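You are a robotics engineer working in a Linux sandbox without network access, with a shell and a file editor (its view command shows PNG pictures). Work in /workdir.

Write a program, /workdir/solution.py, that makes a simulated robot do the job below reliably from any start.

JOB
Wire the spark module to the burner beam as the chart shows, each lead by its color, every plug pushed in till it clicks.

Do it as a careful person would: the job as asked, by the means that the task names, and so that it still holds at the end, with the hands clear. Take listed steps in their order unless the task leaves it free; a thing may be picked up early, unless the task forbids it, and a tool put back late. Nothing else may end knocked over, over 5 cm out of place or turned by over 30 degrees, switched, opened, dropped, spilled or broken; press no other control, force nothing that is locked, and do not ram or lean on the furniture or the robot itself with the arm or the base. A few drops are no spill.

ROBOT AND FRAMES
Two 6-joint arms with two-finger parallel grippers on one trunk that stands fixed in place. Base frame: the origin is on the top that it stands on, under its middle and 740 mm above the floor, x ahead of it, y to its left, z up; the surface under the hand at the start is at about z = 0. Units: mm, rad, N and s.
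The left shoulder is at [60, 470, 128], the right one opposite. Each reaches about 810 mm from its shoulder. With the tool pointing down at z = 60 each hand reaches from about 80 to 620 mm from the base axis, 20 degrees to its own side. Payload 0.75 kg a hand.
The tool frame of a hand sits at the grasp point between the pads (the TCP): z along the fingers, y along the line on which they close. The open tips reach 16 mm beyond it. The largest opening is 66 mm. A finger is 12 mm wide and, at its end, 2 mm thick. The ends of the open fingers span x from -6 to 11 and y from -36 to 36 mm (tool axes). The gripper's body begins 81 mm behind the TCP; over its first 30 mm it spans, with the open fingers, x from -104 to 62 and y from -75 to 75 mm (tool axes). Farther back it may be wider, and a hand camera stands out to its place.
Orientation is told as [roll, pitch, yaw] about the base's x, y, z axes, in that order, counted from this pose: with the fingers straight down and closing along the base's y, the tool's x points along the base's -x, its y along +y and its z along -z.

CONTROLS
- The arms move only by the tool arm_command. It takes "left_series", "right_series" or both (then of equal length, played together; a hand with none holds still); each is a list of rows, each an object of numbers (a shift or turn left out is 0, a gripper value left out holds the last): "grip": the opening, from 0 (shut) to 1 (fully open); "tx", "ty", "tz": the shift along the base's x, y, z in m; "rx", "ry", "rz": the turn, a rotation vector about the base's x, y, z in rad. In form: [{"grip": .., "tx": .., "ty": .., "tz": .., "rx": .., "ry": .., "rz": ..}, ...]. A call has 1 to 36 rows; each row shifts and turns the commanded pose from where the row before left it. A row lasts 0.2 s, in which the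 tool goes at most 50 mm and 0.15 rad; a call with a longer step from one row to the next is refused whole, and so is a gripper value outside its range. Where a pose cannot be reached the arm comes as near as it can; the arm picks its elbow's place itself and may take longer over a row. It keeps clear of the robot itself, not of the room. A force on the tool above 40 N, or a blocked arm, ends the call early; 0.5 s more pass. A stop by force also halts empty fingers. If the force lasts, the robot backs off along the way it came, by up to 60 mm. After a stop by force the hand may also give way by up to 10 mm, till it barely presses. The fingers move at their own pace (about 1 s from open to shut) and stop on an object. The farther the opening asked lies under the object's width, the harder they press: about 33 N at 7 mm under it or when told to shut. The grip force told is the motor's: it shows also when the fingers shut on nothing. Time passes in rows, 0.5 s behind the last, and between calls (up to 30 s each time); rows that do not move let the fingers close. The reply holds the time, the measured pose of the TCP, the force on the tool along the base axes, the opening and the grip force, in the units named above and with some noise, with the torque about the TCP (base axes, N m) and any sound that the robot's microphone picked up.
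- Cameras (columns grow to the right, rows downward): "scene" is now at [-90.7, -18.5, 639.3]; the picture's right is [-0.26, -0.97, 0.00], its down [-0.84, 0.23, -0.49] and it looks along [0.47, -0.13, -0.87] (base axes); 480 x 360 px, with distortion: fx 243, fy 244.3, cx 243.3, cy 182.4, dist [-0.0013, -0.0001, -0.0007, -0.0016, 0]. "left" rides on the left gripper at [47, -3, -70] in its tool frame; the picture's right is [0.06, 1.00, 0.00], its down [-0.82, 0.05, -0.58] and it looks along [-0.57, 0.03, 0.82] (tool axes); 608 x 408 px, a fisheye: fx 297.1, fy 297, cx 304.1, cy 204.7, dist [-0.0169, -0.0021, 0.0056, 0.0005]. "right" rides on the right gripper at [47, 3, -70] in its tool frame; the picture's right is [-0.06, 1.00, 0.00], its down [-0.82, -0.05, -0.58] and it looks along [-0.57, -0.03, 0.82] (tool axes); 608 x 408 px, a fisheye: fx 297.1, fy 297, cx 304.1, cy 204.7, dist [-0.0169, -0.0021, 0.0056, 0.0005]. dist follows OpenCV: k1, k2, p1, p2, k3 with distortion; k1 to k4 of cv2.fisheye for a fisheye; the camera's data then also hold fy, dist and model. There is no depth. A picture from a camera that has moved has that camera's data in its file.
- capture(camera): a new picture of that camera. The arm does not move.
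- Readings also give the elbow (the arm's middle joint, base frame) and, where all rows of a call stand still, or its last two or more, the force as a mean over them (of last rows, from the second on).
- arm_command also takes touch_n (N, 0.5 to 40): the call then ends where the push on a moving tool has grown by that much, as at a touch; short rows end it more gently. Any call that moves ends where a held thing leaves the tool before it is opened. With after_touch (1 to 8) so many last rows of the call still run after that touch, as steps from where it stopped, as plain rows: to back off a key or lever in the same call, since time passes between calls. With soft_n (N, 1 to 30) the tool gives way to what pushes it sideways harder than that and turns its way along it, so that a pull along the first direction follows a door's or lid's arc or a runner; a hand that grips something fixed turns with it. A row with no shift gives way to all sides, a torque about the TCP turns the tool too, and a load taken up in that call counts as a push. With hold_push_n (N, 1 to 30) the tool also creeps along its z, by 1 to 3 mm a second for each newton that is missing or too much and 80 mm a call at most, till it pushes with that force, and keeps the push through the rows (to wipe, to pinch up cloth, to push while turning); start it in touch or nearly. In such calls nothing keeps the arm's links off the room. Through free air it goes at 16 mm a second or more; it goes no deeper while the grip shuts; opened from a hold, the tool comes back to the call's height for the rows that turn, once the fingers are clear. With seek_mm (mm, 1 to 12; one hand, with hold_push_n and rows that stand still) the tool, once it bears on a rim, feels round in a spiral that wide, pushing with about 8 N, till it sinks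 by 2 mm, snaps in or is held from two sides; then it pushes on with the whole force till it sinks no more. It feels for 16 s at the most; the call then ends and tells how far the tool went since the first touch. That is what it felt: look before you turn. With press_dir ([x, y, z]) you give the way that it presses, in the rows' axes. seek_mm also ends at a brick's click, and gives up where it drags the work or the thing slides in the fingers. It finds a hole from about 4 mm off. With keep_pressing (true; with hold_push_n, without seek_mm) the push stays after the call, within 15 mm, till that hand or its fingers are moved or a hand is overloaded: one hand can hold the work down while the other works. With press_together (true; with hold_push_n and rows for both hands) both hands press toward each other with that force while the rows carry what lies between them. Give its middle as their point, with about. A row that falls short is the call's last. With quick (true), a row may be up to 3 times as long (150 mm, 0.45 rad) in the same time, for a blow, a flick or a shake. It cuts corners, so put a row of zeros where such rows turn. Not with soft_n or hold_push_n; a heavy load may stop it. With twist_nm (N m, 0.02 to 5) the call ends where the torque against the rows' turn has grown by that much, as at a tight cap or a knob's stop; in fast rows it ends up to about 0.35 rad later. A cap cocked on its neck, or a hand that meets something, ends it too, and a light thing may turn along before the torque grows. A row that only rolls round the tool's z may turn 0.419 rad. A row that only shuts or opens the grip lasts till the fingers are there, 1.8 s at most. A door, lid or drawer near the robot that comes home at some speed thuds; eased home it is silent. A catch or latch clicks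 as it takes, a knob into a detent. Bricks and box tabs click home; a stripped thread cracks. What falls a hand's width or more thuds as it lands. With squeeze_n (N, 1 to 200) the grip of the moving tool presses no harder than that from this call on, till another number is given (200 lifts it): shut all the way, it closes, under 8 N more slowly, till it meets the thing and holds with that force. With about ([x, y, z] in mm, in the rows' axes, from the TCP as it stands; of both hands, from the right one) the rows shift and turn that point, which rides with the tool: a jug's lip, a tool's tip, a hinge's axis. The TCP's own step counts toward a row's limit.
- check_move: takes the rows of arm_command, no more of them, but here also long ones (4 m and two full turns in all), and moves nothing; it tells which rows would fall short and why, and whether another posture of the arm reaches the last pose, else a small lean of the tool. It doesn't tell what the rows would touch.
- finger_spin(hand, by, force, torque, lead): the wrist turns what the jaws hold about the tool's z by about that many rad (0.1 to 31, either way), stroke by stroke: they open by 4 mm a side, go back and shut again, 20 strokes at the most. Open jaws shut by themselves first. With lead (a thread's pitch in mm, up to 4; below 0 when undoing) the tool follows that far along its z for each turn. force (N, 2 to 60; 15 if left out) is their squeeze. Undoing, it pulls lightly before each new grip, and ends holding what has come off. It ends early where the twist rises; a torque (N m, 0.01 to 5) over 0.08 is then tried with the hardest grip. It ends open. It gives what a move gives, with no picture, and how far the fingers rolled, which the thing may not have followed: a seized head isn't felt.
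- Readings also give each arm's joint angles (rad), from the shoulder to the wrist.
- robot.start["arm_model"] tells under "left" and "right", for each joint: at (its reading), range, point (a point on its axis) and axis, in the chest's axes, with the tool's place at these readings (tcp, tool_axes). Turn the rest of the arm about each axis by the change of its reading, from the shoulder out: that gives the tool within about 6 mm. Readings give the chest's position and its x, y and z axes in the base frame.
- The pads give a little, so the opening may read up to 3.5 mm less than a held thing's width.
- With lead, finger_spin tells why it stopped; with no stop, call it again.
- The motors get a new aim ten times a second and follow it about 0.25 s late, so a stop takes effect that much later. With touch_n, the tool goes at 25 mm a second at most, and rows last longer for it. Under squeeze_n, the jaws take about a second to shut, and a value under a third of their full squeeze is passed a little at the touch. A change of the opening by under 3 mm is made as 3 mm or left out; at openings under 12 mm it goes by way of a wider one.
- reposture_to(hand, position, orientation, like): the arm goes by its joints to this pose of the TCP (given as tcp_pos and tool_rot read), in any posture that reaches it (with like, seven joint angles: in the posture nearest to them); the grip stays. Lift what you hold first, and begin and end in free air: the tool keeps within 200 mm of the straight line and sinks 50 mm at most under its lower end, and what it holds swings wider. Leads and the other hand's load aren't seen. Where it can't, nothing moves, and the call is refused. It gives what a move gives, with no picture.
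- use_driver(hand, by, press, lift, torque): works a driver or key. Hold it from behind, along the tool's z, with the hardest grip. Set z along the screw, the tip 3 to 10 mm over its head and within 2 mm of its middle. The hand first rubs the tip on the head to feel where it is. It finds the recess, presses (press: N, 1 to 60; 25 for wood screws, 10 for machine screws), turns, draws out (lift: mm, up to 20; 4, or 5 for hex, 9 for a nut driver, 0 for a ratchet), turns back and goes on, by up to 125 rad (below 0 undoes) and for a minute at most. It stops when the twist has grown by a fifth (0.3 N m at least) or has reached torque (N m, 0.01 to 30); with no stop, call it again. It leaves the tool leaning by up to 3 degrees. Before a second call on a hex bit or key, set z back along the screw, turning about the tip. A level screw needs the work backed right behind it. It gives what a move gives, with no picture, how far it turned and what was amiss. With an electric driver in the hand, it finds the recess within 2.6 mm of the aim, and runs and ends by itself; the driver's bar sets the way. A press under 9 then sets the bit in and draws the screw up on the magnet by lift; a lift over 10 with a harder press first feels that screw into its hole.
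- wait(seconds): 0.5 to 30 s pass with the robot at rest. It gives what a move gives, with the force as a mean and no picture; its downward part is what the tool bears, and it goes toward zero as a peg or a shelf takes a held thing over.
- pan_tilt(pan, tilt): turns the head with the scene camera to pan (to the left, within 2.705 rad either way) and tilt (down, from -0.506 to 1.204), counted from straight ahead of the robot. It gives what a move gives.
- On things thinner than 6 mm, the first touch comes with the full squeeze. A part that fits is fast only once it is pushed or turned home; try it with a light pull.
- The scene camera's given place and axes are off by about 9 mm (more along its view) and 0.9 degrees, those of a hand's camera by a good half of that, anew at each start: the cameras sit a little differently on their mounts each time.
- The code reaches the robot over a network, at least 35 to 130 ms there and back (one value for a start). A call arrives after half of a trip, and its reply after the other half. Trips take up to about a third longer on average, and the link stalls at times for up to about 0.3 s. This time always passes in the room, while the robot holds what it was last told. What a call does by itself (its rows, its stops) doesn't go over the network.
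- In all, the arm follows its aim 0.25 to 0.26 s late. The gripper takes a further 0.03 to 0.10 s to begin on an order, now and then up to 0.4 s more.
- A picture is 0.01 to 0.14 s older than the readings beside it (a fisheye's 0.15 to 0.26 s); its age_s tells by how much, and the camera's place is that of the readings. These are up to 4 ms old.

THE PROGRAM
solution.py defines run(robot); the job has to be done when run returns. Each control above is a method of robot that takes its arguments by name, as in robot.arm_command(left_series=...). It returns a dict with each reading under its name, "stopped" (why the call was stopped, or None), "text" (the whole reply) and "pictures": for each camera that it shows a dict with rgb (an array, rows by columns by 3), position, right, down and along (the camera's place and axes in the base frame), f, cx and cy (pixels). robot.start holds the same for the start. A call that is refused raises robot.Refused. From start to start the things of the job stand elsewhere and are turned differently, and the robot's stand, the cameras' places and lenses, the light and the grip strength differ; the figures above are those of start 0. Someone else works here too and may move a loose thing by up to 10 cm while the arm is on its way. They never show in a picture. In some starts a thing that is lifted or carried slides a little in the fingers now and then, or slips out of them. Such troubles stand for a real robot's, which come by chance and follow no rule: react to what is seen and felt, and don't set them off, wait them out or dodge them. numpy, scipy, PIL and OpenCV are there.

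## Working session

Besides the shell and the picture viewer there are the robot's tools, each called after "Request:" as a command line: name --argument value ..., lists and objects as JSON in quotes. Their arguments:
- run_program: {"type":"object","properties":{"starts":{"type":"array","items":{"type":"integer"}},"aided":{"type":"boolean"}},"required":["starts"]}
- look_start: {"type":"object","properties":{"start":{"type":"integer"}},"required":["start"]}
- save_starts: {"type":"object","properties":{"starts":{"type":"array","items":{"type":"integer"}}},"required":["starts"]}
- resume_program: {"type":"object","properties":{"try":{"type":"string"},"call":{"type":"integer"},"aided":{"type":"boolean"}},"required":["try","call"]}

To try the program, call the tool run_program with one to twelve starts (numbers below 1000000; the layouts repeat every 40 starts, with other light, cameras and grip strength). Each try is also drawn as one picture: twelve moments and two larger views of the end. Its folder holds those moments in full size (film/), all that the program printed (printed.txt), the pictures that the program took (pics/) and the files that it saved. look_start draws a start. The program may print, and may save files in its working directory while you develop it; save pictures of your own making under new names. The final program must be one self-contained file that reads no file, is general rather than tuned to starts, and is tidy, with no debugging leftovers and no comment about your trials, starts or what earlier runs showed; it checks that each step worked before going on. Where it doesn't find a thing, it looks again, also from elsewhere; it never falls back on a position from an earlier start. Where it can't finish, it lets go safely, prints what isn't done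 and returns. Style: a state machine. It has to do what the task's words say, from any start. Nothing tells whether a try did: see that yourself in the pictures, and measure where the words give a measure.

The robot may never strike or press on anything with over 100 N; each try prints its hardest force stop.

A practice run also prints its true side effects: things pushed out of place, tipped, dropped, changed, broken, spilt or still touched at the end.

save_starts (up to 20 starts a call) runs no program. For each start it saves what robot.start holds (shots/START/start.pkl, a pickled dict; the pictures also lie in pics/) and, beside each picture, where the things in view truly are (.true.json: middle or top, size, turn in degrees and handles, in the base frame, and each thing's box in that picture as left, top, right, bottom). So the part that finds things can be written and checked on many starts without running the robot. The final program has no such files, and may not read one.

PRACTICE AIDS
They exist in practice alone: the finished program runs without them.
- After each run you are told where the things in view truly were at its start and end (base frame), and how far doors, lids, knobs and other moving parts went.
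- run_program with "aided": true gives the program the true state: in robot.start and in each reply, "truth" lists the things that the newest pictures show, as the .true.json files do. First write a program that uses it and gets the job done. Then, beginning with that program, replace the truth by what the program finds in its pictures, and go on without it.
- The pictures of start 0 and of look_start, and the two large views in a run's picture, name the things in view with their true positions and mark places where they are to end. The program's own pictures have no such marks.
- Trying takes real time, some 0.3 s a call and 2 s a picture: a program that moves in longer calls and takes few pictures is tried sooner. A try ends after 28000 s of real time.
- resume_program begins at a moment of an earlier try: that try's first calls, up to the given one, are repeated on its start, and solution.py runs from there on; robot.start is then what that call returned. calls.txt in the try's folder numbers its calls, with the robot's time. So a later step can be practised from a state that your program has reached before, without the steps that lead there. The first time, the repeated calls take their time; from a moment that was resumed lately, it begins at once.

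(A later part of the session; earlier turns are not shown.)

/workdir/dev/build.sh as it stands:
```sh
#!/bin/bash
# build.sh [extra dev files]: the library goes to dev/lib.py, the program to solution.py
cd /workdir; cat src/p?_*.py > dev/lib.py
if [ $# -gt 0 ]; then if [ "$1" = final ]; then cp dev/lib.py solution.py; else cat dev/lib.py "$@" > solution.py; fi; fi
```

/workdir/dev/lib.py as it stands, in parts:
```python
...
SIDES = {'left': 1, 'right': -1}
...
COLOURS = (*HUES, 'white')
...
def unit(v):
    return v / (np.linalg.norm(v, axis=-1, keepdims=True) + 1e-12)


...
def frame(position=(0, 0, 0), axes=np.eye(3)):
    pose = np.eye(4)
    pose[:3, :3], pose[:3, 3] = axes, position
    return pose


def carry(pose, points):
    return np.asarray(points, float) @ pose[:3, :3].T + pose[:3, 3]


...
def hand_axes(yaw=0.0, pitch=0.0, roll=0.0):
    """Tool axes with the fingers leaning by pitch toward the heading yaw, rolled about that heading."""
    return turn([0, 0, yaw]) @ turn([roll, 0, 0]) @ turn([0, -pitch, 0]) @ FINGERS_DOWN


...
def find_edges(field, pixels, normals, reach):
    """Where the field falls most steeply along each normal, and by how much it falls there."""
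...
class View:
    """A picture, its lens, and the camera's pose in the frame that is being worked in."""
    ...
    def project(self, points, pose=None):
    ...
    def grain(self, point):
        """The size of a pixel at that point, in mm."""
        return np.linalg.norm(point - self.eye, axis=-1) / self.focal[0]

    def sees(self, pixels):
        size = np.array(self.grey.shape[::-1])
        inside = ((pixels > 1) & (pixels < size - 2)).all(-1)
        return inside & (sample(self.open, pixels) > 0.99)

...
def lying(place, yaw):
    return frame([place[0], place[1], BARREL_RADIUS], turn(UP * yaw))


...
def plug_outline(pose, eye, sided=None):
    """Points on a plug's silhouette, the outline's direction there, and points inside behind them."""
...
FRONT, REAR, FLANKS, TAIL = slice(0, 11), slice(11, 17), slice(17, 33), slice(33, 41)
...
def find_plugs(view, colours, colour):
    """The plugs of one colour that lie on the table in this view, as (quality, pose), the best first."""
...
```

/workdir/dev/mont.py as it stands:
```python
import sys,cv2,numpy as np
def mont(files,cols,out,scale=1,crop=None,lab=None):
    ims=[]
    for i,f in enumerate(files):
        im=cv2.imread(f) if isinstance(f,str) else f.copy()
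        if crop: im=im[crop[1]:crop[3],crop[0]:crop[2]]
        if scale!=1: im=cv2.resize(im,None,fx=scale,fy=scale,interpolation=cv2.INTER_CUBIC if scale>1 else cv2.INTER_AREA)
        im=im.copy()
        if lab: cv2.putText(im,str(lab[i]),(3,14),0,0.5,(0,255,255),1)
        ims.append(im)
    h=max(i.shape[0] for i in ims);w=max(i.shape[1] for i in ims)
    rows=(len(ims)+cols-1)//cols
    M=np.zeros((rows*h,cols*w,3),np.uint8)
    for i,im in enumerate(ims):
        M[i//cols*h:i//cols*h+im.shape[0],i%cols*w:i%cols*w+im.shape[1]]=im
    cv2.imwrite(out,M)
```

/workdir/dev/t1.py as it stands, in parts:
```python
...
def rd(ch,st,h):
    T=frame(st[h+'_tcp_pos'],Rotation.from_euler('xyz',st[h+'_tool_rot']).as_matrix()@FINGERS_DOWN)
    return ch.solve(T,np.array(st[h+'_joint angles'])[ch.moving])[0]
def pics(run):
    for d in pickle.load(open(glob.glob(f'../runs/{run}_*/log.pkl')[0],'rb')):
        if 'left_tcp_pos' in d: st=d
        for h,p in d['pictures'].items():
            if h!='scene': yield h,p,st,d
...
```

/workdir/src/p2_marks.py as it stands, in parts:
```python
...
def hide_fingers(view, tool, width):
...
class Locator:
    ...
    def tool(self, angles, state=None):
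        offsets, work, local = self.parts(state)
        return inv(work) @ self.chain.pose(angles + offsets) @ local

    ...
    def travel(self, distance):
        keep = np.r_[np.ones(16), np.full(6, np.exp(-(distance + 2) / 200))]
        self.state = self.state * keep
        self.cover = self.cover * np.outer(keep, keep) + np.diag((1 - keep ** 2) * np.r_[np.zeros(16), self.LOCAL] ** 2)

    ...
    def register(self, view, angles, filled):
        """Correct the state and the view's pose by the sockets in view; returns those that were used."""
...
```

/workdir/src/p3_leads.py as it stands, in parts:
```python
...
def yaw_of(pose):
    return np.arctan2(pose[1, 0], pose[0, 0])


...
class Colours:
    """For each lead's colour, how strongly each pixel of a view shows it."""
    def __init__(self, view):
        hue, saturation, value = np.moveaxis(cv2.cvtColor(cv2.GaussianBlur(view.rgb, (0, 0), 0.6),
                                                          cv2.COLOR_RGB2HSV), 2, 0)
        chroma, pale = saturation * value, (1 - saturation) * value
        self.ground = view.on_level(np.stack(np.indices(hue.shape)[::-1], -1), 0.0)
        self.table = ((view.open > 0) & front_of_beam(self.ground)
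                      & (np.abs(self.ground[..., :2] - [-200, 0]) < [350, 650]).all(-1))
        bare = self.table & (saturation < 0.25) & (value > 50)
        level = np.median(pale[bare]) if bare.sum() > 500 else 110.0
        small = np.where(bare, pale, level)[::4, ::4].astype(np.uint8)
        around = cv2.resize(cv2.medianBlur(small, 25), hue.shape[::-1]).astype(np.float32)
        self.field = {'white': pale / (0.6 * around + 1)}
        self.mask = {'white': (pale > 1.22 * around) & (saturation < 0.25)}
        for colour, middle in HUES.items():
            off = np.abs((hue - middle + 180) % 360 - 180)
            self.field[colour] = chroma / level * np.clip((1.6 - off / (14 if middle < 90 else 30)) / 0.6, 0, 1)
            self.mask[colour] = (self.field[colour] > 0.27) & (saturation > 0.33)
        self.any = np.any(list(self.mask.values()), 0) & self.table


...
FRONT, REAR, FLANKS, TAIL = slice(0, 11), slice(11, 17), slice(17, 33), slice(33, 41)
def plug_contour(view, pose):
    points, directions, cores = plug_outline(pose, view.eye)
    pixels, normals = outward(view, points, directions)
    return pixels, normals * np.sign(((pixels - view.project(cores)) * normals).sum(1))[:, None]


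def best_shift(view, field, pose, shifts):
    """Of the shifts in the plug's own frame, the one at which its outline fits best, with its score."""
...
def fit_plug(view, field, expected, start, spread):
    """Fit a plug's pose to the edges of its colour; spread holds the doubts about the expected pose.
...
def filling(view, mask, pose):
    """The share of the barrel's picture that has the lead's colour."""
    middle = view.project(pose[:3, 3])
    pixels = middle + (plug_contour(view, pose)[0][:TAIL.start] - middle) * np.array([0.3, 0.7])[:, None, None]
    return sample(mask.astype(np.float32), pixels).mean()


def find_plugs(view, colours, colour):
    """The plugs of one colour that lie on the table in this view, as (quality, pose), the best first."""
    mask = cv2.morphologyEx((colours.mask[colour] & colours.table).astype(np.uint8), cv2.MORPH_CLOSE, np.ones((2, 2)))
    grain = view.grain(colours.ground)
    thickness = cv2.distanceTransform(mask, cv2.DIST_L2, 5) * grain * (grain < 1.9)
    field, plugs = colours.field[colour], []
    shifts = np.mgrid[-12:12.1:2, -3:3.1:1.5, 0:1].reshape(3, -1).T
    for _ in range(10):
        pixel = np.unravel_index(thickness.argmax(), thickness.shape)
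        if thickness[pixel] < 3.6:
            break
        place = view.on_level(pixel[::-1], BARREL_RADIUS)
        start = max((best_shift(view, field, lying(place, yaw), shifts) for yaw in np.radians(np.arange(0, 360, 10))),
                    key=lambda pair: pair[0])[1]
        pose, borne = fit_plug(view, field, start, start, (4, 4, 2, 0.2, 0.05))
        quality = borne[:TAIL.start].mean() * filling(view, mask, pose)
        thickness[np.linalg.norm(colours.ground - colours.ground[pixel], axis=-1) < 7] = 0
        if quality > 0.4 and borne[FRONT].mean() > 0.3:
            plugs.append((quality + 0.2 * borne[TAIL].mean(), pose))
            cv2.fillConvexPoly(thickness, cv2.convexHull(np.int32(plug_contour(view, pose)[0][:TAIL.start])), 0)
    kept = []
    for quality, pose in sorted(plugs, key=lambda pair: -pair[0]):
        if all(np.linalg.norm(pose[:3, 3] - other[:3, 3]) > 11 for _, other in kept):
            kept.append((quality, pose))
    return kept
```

View /workdir/v/a.png

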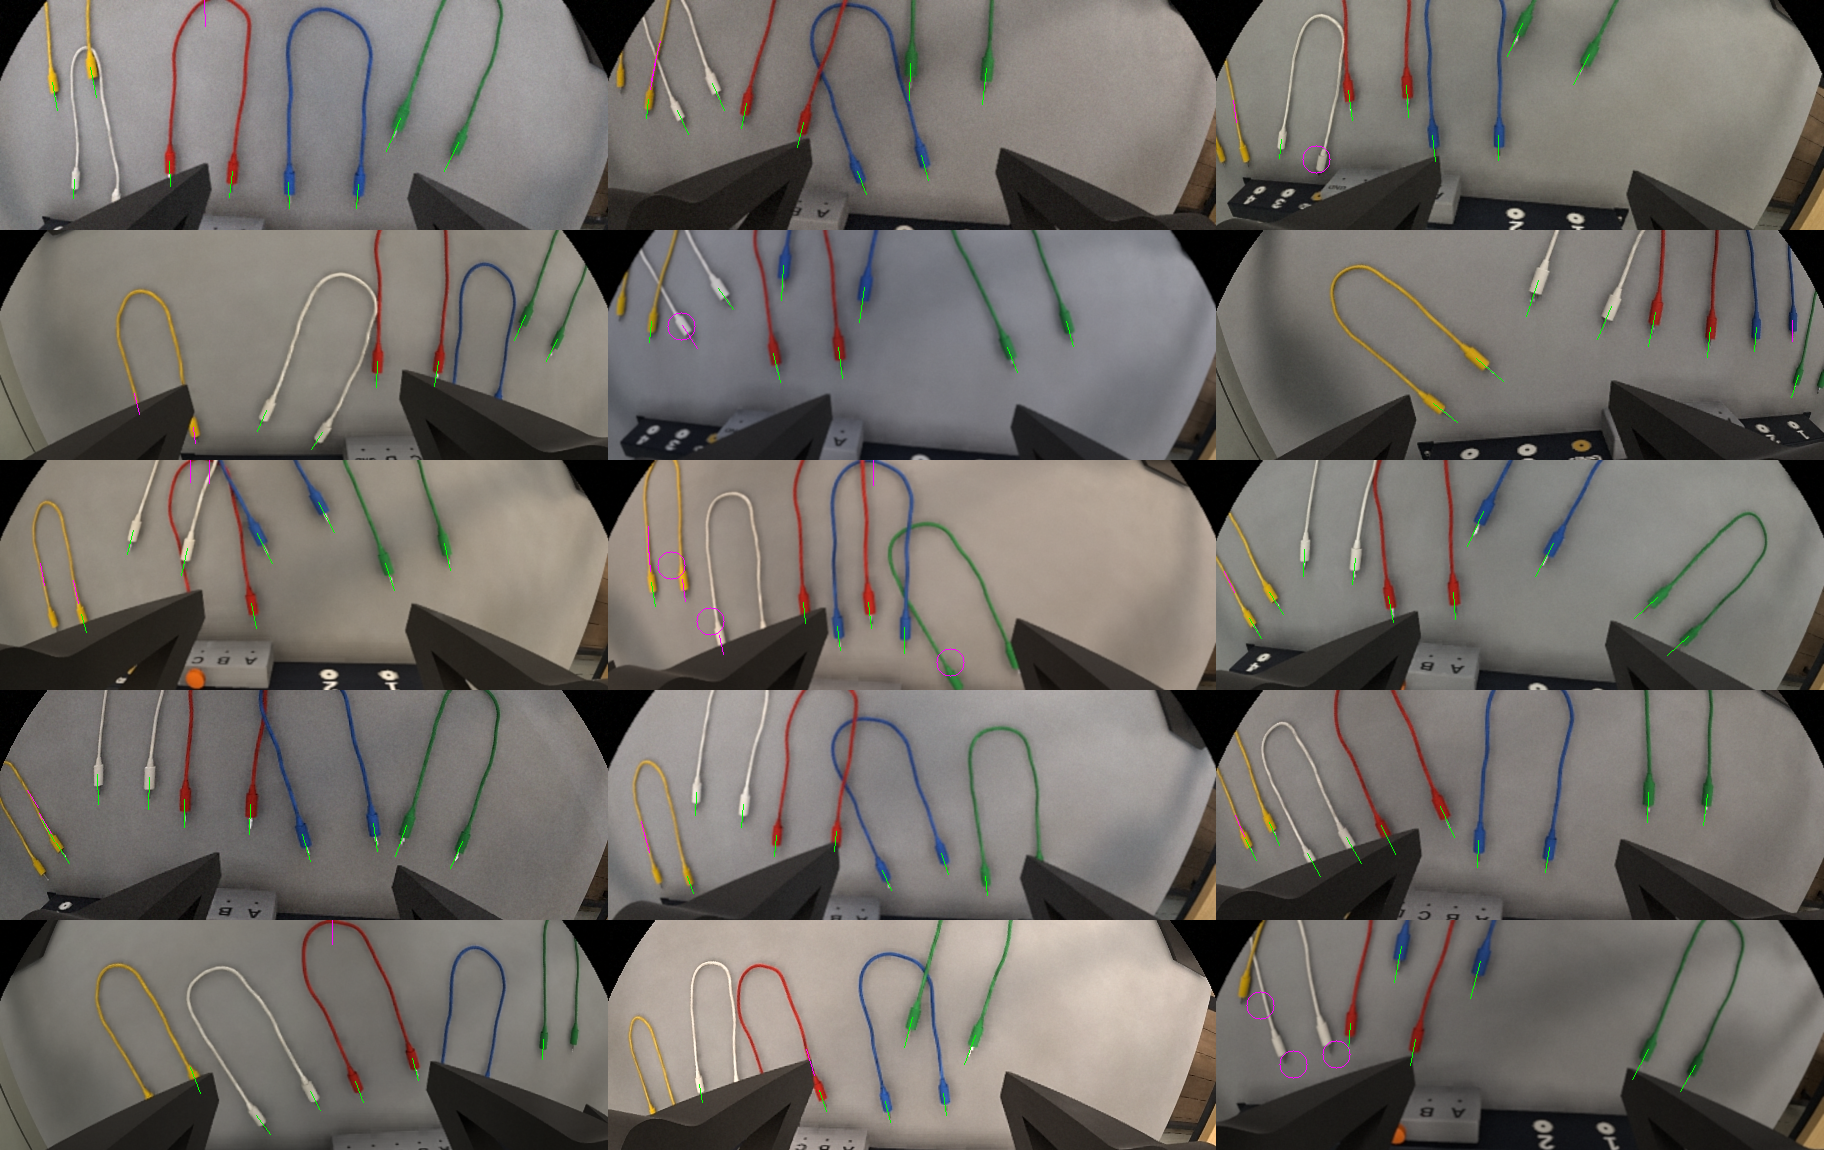

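```bash
cd /workdir; python - <<'E'
s=open('src/p3_leads.py').read()
s=s.replace('''            self.mask[colour] = (self.field[colour] > 0.27) & (saturation > 0.33)
''','''            half = 0.4 * cv2.dilate(self.field[colour], np.ones((5, 5)))
            self.mask[colour] = (self.field[colour] > np.maximum(half, 0.25)) & (saturation > 0.33)
''')
s=s.replace('''        quality = borne[:TAIL.start].mean() * filling(view, mask, pose)
''','''        borne &= view.sees(plug_contour(view, pose)[0])
        quality = borne[:TAIL.start].mean() * filling(view, mask, pose)
''')
open('src/p3_leads.py','w').write(s)
E
dev/build.sh; cd dev; cat > t4.py <<'E'
from t1 import *
import sys
L=pickle.load(open('loc.pkl','rb'));l=L['left'];ims=[];E=[]
for run in sys.argv[1:]:
  held=None;last=None
  for h,p,st,d in pics(run):
    if h!='left' or st['left_grip_width']>14: continue
    t=[t for t in d.get('truth',[]) if t['name']=='blue plug' and t['centre'][2]>15]
    if not t: continue
    t=t[0];q=rd(l.chain,st,h);v=View(p);T=l.tool(q);l.travel(200 if last is None else np.linalg.norm(T[:3,3]-last));T=l.tool(q);last=T[:3,3]
    v.pose=T@l.mount;hide_fingers(v,T,st[h+'_grip_width']);c=Colours(v)
    first=held is None
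    if first: held=frame([0,0,9],hand_axes(0,.5).T)
    ex=T@held;st0=best_shift(v,c.field['blue'],ex,np.mgrid[-12:12.1:1,-1:1.1,0:1].reshape(3,-1).T)[1]
    P,b=fit_plug(v,c.field['blue'],T@frame([0,0,9],hand_axes(0,.5).T),st0,(6,.7,2.5,.04,.12));held=inv(T)@P
    px=plug_contour(v,P)[0];cv2.fillConvexPoly(v.open,cv2.convexHull(np.int32(px.mean(0)+(px-px.mean(0))*1.08)),0)
    f=l.register(v,q,());T2=l.tool(q);P=T2@held;cen=carry(P,[3,0,0])
    tc=np.array(t['centre'])-[438.5,-100.6,0];tz=(t['foot_top_z'])
    rise=np.degrees(np.arcsin(P[2,0]));e=np.r_[cen-tc,np.degrees(yaw_of(P))-(t['yaw']+90),rise-(90-t['tilt'])];E.append(e)
    print(d['tag'][:3],len(f),'%.2f'%b[:33].mean(),'held',held[:3,3],'rise %.1f'%rise,t['tilt'],'jump',T2[:3,3]-T[:3,3],'err',e,'tip',carry(P,[28,0,0]))
    im=cv2.resize(v.rgb[130:260,250:380,::-1].astype(np.uint8),None,fx=3.5,fy=3.5)
    for a,k in zip(px,b): cv2.circle(im,tuple(np.int32((a-[250,130]+.5)*3.5)),2,(0,255,0) if k else (0,0,255),-1)
    ims.append(im)
print(np.mean(E,0),np.std(E,0));mont(ims[::len(ims)//4][:4],4,'../v/a.png')
E
python t4.py 007 011 | awk 'NR<34||NR>52' | cut -c1-170
```

```text
 2 0.76 held [-7.58  0.68 20.09] rise 9.3 90 jump [ 0.02  0.39 -0.57] err [ 1.34  0.18 -1.84 -0.12  9.26] tip [-28.55 204.45  34.18]
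 2 1.00 held [-11.05   0.84  21.26] rise -1.8 90 jump [-0.18  0.11  0.23] err [ 5.1   0.43 -1.7  -0.07 -1.76] tip [  7.52 248.75  31.53]
 2 1.00 held [-11.54   0.88  21.93] rise -1.5 90 jump [-0.63 -0.15  0.04] err [ 5.11  0.05 -1.54 -0.29 -1.54] tip [ 28.55 249.27  31.79]
ap 2 1.00 held [-5.91  0.38 18.76] rise -0.8 90 jump [-0.05  0.18 -0.18] err [ 4.95 -0.4  -1.77  0.24 -0.83] tip [  2.45 244.87  33.86]
ap 2 1.00 held [-5.86  0.38 18.68] rise -1.0 90 jump [-0.91 -0.54  0.85] err [ 3.47 -0.11 -0.9   0.43 -1.02] tip [ 21.96 248.24  26.66]
ap 2 1.00 held [-5.74  0.34 18.44] rise -1.1 90 jump [ 0.2   0.24 -0.34] err [ 4.26 -0.15 -0.66  0.1  -1.13] tip [ 28.75 247.06  29.84]
bef 2 1.00 held [-5.98  0.36 18.82] rise -0.5 90 jump [ 0.16 -0.07 -0.03] err [ 4.24  0.34 -0.85  0.13 -0.45] tip [ 34.74 246.55  30.95]
aft 2 1.00 held [-5.77  0.33 18.55] rise -1.3 90 jump [0.11 0.15 0.16] err [ 3.93 -0.52 -1.1   0.28 -1.29] tip [ 39.42 245.77  30.34]
ap 2 1.00 held [-5.88  0.37 18.75] rise -0.6 91 jump [-0.49  0.   -0.07] err [ 4.12  0.14 -1.38  0.33  0.44] tip [ 14.62 247.45  31.38]
ap 2 1.00 held [-5.72  0.33 18.41] rise -1.4 90 jump [-0.35  0.38  0.01] err [ 3.05 -0.07 -1.27  0.09 -1.37] tip [ 21.54 243.13  29.14]
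ap 2 1.00 held [-5.93  0.37 18.84] rise -0.4 90 jump [-0.22 -0.36  0.27] err [ 3.83  0.4  -0.79  0.13 -0.45] tip [ 29.33 242.62  30.01]
bef 2 1.00 held [-5.82  0.34 18.61] rise -0.6 90 jump [ 0.48 -0.02 -0.11] err [ 3.53  0.28 -0.66  0.11 -0.58] tip [ 34.02 242.5   31.09]
aft 2 0.97 held [-5.66  0.38 18.05] rise -0.9 91 jump [ 0.37 -0.08  0.17] err [ 3.9   0.39 -1.06  0.14  0.14] tip [ 35.4  242.05  30.56]
ap 3 1.00 held [-5.79  0.38 18.3 ] rise -0.4 92 jump [-0.47 -0.11 -0.25] err [ 3.85 -0.61 -1.57  0.83  1.64] tip [ 13.35 242.92  32.28]
ap 2 1.00 held [-5.76  0.38 18.19] rise -0.0 92 jump [-0.23  0.17  0.09] err [ 3.83  0.29 -1.37  1.02  1.96] tip [ 21.33 244.9   32.61]
ap 2 1.00 held [-5.64  0.35 17.98] rise -0.4 93 jump [ 0.19 -0.03  0.09] err [ 2.59 -0.29 -0.13  1.56  2.57] tip [ 29.09 245.11  33.69]
bef 2 1.00 held [-5.95  0.34 18.93] rise 2.2 94 jump [ 0.04 -0.09  0.13] err [ 3.78 -0.47 -1.06  1.31  6.21] tip [ 34.26 245.83  34.9 ]
aft 2 1.00 held [-6.    0.35 18.93] rise 1.7 93 jump [ 0.07  0.12 -0.09] err [ 3.66  0.15 -1.32  0.73  4.73] tip [ 36.14 244.63  33.44]
ap 3 1.00 held [-6.01  0.33 18.88] rise 2.0 94 jump [-0.43  0.09 -0.21] err [ 3.57 -0.36 -0.85  1.42  5.97] tip [ 14.06 245.99  36.  ]
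ap 2 1.00 held [-6.02  0.36 18.89] rise 1.8 94 jump [-0.27  0.21  0.32] err [ 3.3   0.54 -1.    1.59  5.8 ] tip [ 20.79 244.96  28.79]
ap 2 1.00 held [-5.98  0.34 18.8 ] rise 1.9 94 jump [-0.09 -0.44 -0.14] err [ 3.45  0.5  -1.4   1.01  5.93] tip [ 28.94 247.1   28.44]
bef 2 1.00 held [-6.05  0.33 18.94] rise 1.8 93 jump [ 0.13 -0.08 -0.07] err [ 3.95  0.08 -0.59  1.11  4.83] tip [ 35.43 244.29  28.21]
aft 2 1.00 held [-6.14  0.36 19.11] rise 1.7 93 jump [-0.04  0.    0.07] err [ 3.62 -0.2  -1.46  0.66  4.67] tip [ 36.1  243.25  27.27]
ap 1 1.00 held [-6.19  0.36 19.08] rise 2.6 94 jump [-0.02  0.34 -0.1 ] err [ 4.03  0.2  -1.33  1.7   6.62] tip [ 12.5  247.67  28.81]
ap 2 1.00 held [-6.06  0.36 18.98] rise 2.3 94 jump [ 0.09 -0.44  0.15] err [ 3.94  0.45 -1.17  1.47  6.26] tip [ 23.42 248.82  31.82]
ap 2 1.00 held [-6.14  0.36 19.11] rise 2.3 93 jump [0.08 0.07 0.06] err [ 4.21  0.08 -1.37  1.52  5.31] tip [ 29.69 250.48  31.64]
bef 1 1.00 held [-5.85  0.33 18.54] rise 1.6 93 jump [0.2  0.11 0.11] err [ 3.83  0.42 -0.58  1.88  4.55] tip [ 34.32 250.97  31.1 ]
aft 2 1.00 held [-5.94  0.49 17.96] rise 3.6 97 jump [ 0.02 -0.04  0.05] err [ 4.25  0.18 -0.4   2.32 10.63] tip [ 35.69 250.35  30.18]
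ap 6 1.00 held [-6.18  0.45 18.28] rise 5.3 98 jump [ 0.67  0.69 -0.15] err [ 5.16  0.61 -1.92  1.78 13.25] tip [-21.45  70.55  36.37]
ap 5 1.00 held [-6.27  0.46 18.42] rise 5.3 98 jump [ 0.01 -0.37  0.04] err [ 5.64 -0.59 -1.65  2.17 13.27] tip [-8.97 70.08 31.65]
ap 5 1.00 held [-6.47  0.46 18.68] rise 5.6 98 jump [ 0.19 -0.1  -0.04] err [ 5.59  0.   -1.18  2.12 13.56] tip [-1.03 69.66 32.25]
bef 5 1.00 held [-6.48  0.48 18.73] rise 5.9 98 jump [ 0.05 -0.39  0.23] err [ 6.12 -0.7  -1.36  1.94 13.9 ] tip [ 4.49 67.87 33.21]
aft 5 1.00 held [-6.26  0.46 18.37] rise 5.2 97 jump [ 0.24  0.21 -0.05] err [ 4.96 -0.01 -1.34  1.83 12.24] tip [ 5.36 65.52 31.95]
aft 5 1.00 held [-7.13  0.45 20.57] rise 6.0 97 jump [ 0.28  0.27 -0.26] err [ 6.84  0.08 -1.95  1.33 13.04] tip [ 6.2  66.39 35.69]
[ 4.69 -0.1  -1.27  1.27  7.85] [1.11 0.39 0.42 0.77 5.99]
```

View /workdir/v/a.png

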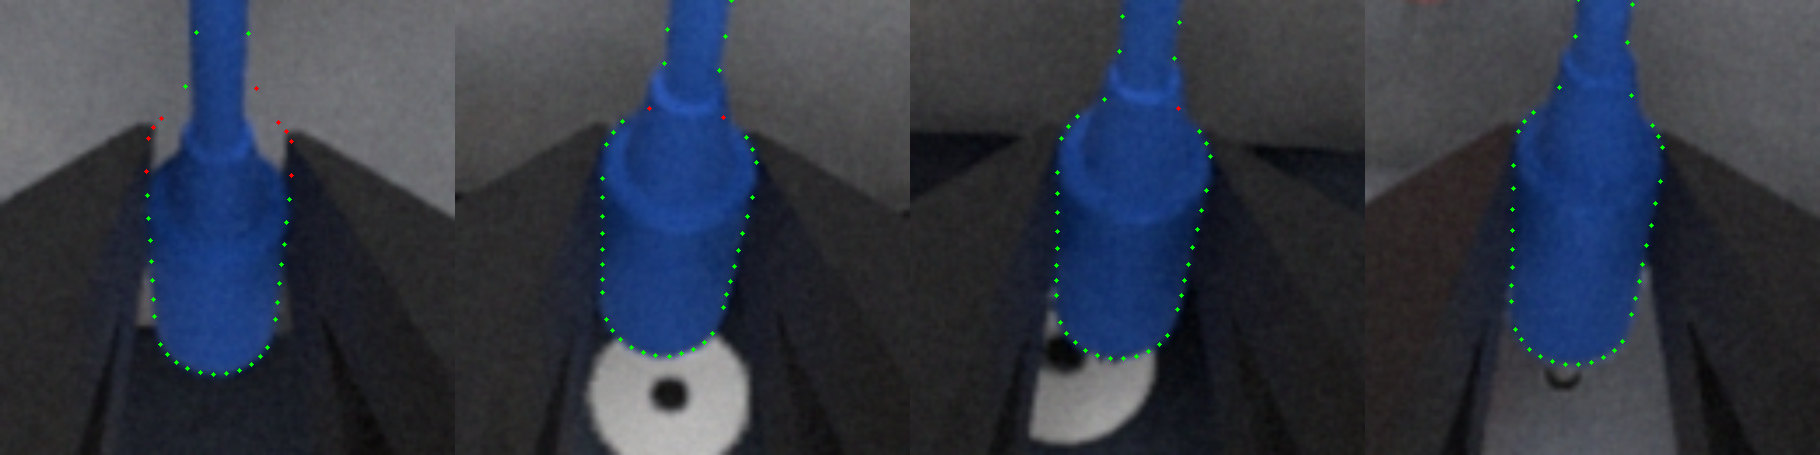

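```bash
cd /workdir/dev; python t1.py >/dev/null; cat > t5.py <<'E'
from t1 import *
import lib
OBS=pickle.load(open('obs.pkl','rb'));D=[];ims=[]
for h,q,v,f in OBS:
    if len(f)<5: continue
    c=Colours(v)
    for col in COLOURS:
        for qu,p in find_plugs(v,c,col):
            if qu>1 and v.grain(p[:3,3])<.62 and v.sees(plug_contour(v,p)[0]).all():
                P,b=fit_plug(v,c.field[col],lying(p[:3,3],yaw_of(p)),p,(9,9,.01,.2,.001))
                px,n=plug_contour(v,P);e,fl=find_edges(c.field[col],px,n,2);r=((e-px)*n).sum(1)*v.grain(P[:3,3])
                P2,b=fit_plug(v,c.field[col],lying(p[:3,3],yaw_of(p)),p,(9,9,9,.2,.001))
                D.append((col,r,P2[2,3],np.r_[carry(P,[3,0,0])[:2]+[438.5,-100.6],np.degrees(yaw_of(P))],v.grain(P[:3,3])))
                u=np.int32(v.project(P[:3,3]));im=cv2.resize(np.pad(v.rgb,((60,60),(60,60),(0,0)))[u[1]+5:u[1]+105,u[0]+30:u[0]+90,::-1].astype(np.uint8),None,fx=5,fy=5,interpolation=cv2.INTER_CUBIC)
                for a in px: cv2.circle(im,tuple(np.int32((a-u+[30,55]+.5)*5)),2,(0,255,0),-1)
                ims.append((v.grain(P[:3,3]),col,im))
for col in COLOURS:
    d=[x for x in D if x[0]==col]
    if not d: continue
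    r=np.median([x[1] for x in d],0);print(col,len(d),'z',np.mean([x[2] for x in d]).round(2),np.std([x[2] for x in d]).round(2),'\n front',r[FRONT],'\n rear',r[REAR],'\n flank',r[FLANKS],'\n tail',r[TAIL])
    print(np.array([x[3] for x in d])[:6].round(1).tolist())
ims.sort(key=lambda x:x[0]);mont([x[2] for col in('red','blue','white') for x in [y for y in ims if y[1]==col][:2]],6,'../v/a.png')
E
python t5.py
```

```text
red 6 z -5.45 1.11 
 front [-0.44 -0.46 -0.5  -0.49 -0.42 -0.38 -0.43 -0.44 -0.5  -0.43 -0.39] 
 rear [-1.38 -1.42 -1.39 -1.38 -1.38 -1.38] 
 flank [-0.35 -0.16 -0.2  -0.12 -0.17 -0.18 -0.12 -0.14 -0.33 -0.2  -0.2  -0.19 -0.15 -0.16 -0.16 -0.17] 
 tail [-0.24 -0.33 -0.18 -0.25 -0.2  -0.07 -0.17 -0.14]
[[378.2, -47.8, -6.8], [378.3, -47.3, -7.8], [368.1, -126.8, -7.6], [368.2, -127.0, -7.1], [368.1, -126.8, -7.7], [368.0, -126.7, -6.8]]
green 1 z -5.97 0.0 
 front [-0.59 -0.44 -0.37 -0.34 -0.21 -0.21 -0.28 -0.42 -0.34 -0.33 -0.53] 
 rear [-1.39 -1.39 -1.39 -1.39 -1.39 -1.39] 
 flank [-0.59 -0.39 -0.29 -0.27 -0.32 -0.31 -0.28 -0.27 -1.33 -0.37 -0.34 -0.3  -0.37 -0.27 -0.04 -0.3 ] 
 tail [-0.69 -0.29 -0.59 -0.64 -0.58  0.03  0.24  0.35]
[[303.1, 134.4, -13.6]]
blue 11 z -5.3 2.2 
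 front [-0.52 -0.45 -0.42 -0.35 -0.45 -0.4  -0.39 -0.49 -0.47 -0.44 -0.5 ] 
 rear [-1.31 -1.41 -1.4  -1.28 -1.31 -1.31] 
 flank [-0.37 -0.14 -0.17 -0.17 -0.19 -0.22 -0.16 -0.14 -0.39 -0.19 -0.11 -0.2  -0.12 -0.18 -0.2  -0.23] 
 tail [-0.38 -0.19 -0.23 -0.13 -0.13 -0.19 -0.17 -0.2 ]
[[384.8, 98.9, 2.3], [388.1, 19.0, 1.7], [387.8, 18.4, 2.2], [384.4, 97.9, 3.2], [388.4, 18.9, 1.6], [385.3, 99.0, 2.5]]
white 2 z -1.54 0.02 
 front [-0.23 -0.28 -0.3  -0.39 -0.37 -0.34 -0.34 -0.38 -0.38 -0.32 -0.25] 
 rear [-0.92 -1.17 -1.36 -1.24 -1.18 -1.03] 
 flank [-0.08 -0.15 -0.02 -0.03  0.07 -0.05  0.   -0.06 -0.14 -0.   -0.07 -0.1  -0.07 -0.07  0.04  0.01] 
 tail [ 0.01 -0.22 -0.75 -1.39 -0.07 -0.02  0.51  1.29]
[[426.9, -228.6, -24.0], [426.8, -228.5, -23.7]]
```

View /workdir/v/a.png

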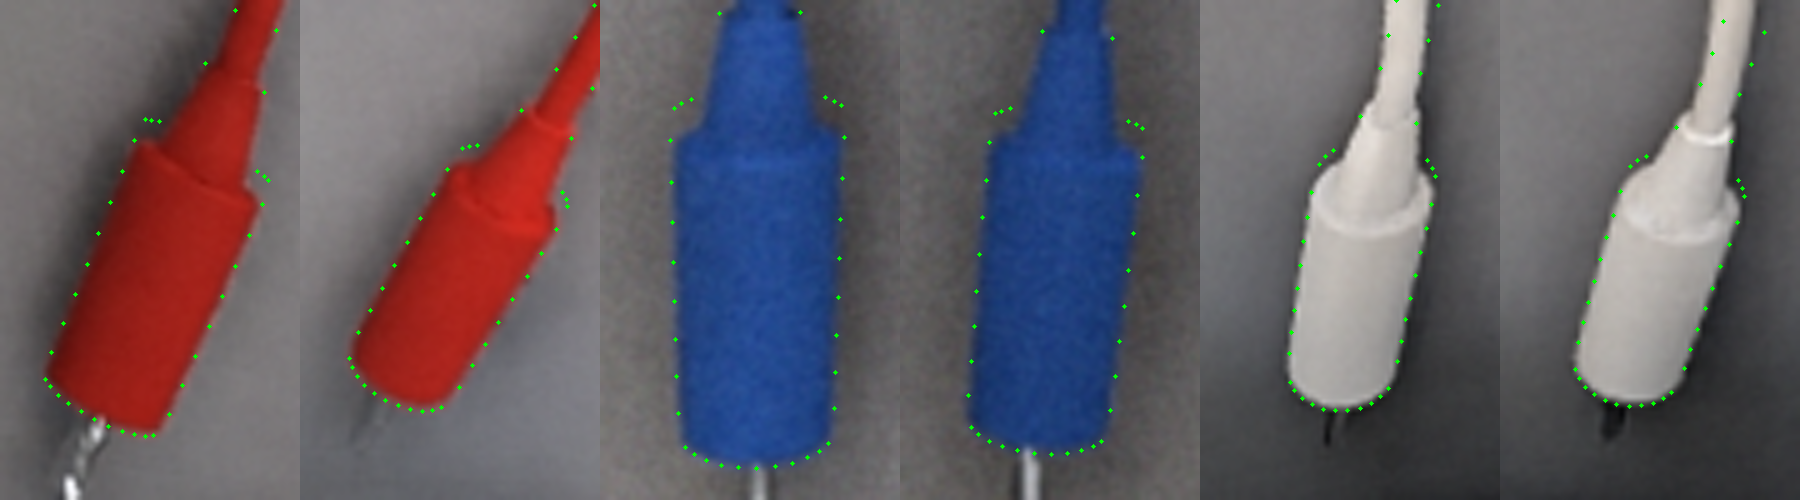

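```bash
cd /workdir/dev; cat > t5b.py <<'E'
from t1 import *
import lib
from scipy.optimize import least_squares
lib.BARREL_HALF=12.6
OBS=pickle.load(open('obs.pkl','rb'));D=[]
for h,q,v,f in OBS:
    if len(f)<4: continue
    c=Colours(v)
    for col in COLOURS:
        for qu,p in find_plugs(v,c,col):
            if qu>1 and v.grain(p[:3,3])<.75 and v.sees(plug_contour(v,p)[0]).all():
                lib.BARREL_HALF=12.6;lib.BARREL_RADIUS=6.5
                px,n=plug_contour(v,p);e,fl=find_edges(c.field[col],px,n,2);sd=carry(inv(p),v.eye)[0]
                def f(z):
                    lib.BARREL_HALF=z[3];P=lying(z[:2],z[2])
                    return (((v.project(plug_outline(P,v.eye,sd)[0])-e)*n).sum(1)+z[4])[:33]
                r=least_squares(f,[*p[:2,3],yaw_of(p),12.6,0],loss='soft_l1',f_scale=.3);z=r.x;lib.BARREL_HALF=12.6
                D.append((col,h,np.r_[z[3:],np.std(r.fun),v.grain(p[:3,3]),np.degrees(np.arccos(-unit(v.eye-p[:3,3])@p[:3,0])),carry(lying(z[:2],z[2]),[z[3]-11,0,0])[:2]+[438.5,-100.6]],r.fun))
for col in COLOURS:
  for h in SIDES:
    d=np.array([x[2] for x in D if x[0]==col and x[1]==h])
    if len(d): print(col,h,len(d),d.mean(0)[:3],d.std(0)[:3]);print(d[:4])
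print(np.median([x[3] for x in D],0))
E
python t5b.py
```

```text
red left 8 [12.72 -0.39  0.15] [0.05 0.02 0.02]
[[ 12.79  -0.4    0.18   0.66  69.51 377.89 -47.02]
 [ 12.65  -0.36   0.12   0.71  57.93 377.73 -46.8 ]
 [ 12.67  -0.39   0.14   0.66  58.15 377.87 -47.5 ]
 [ 12.75  -0.42   0.16   0.69  54.01 377.9  -47.4 ]]
red right 7 [12.71 -0.29  0.16] [0.12 0.08 0.03]
[[  12.94   -0.32    0.22    0.66   76.9   367.52 -127.08]
 [  12.63   -0.28    0.12    0.59   53.62  367.62 -126.73]
 [  12.6    -0.12    0.2     0.58   52.11  367.58 -126.96]
 [  12.56   -0.29    0.13    0.72   58.32  377.7   -47.64]]
green left 6 [12.96 -0.46  0.26] [0.14 0.05 0.03]
[[ 12.65  -0.56   0.25   0.71  99.31 323.53 212.13]
 [ 12.99  -0.4    0.21   0.69  91.13 303.4  134.43]
 [ 13.04  -0.49   0.25   0.56  78.75 303.   134.41]
 [ 13.04  -0.42   0.3    0.74  79.35 322.1  212.01]]
blue left 27 [12.77 -0.34  0.18] [0.07 0.05 0.04]
[[ 12.82  -0.28   0.2    0.61  69.76 385.3   99.33]
 [ 12.77  -0.34   0.24   0.68  70.12 388.19  19.41]
 [ 12.73  -0.25   0.21   0.44  67.6  384.59  98.93]
 [ 12.84  -0.38   0.2    0.52  70.3  387.78  18.98]]
blue right 3 [12.72 -0.27  0.13] [0.03 0.04 0.  ]
[[ 12.68  -0.21   0.13   0.7   62.59 388.    18.9 ]
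 [ 12.73  -0.32   0.13   0.67  60.37 388.15  18.92]
 [ 12.74  -0.27   0.14   0.75  64.06 387.97  18.82]]
white right 12 [12.73 -0.12  0.18] [0.13 0.05 0.13]
[[  12.79   -0.14    0.13    0.71   62.32  394.41 -300.94]
 [  12.84   -0.13    0.16    0.69   61.51  426.35 -228.25]
 [  12.75   -0.15    0.1     0.63   45.62  426.47 -228.23]
 [  12.83   -0.15    0.11    0.69   53.91  426.38 -228.39]]
[ 0.23  0.08 -0.01 -0.01 -0.07 -0.1  -0.09 -0.07 -0.01  0.04  0.22  0.24  0.03 -0.18 -0.21  0.02  0.17  0.07 -0.04 -0.05 -0.04 -0.08 -0.03 -0.02  0.03  0.07 -0.04 -0.03 -0.02 -0.03 -0.07 -0.    0.05]
```

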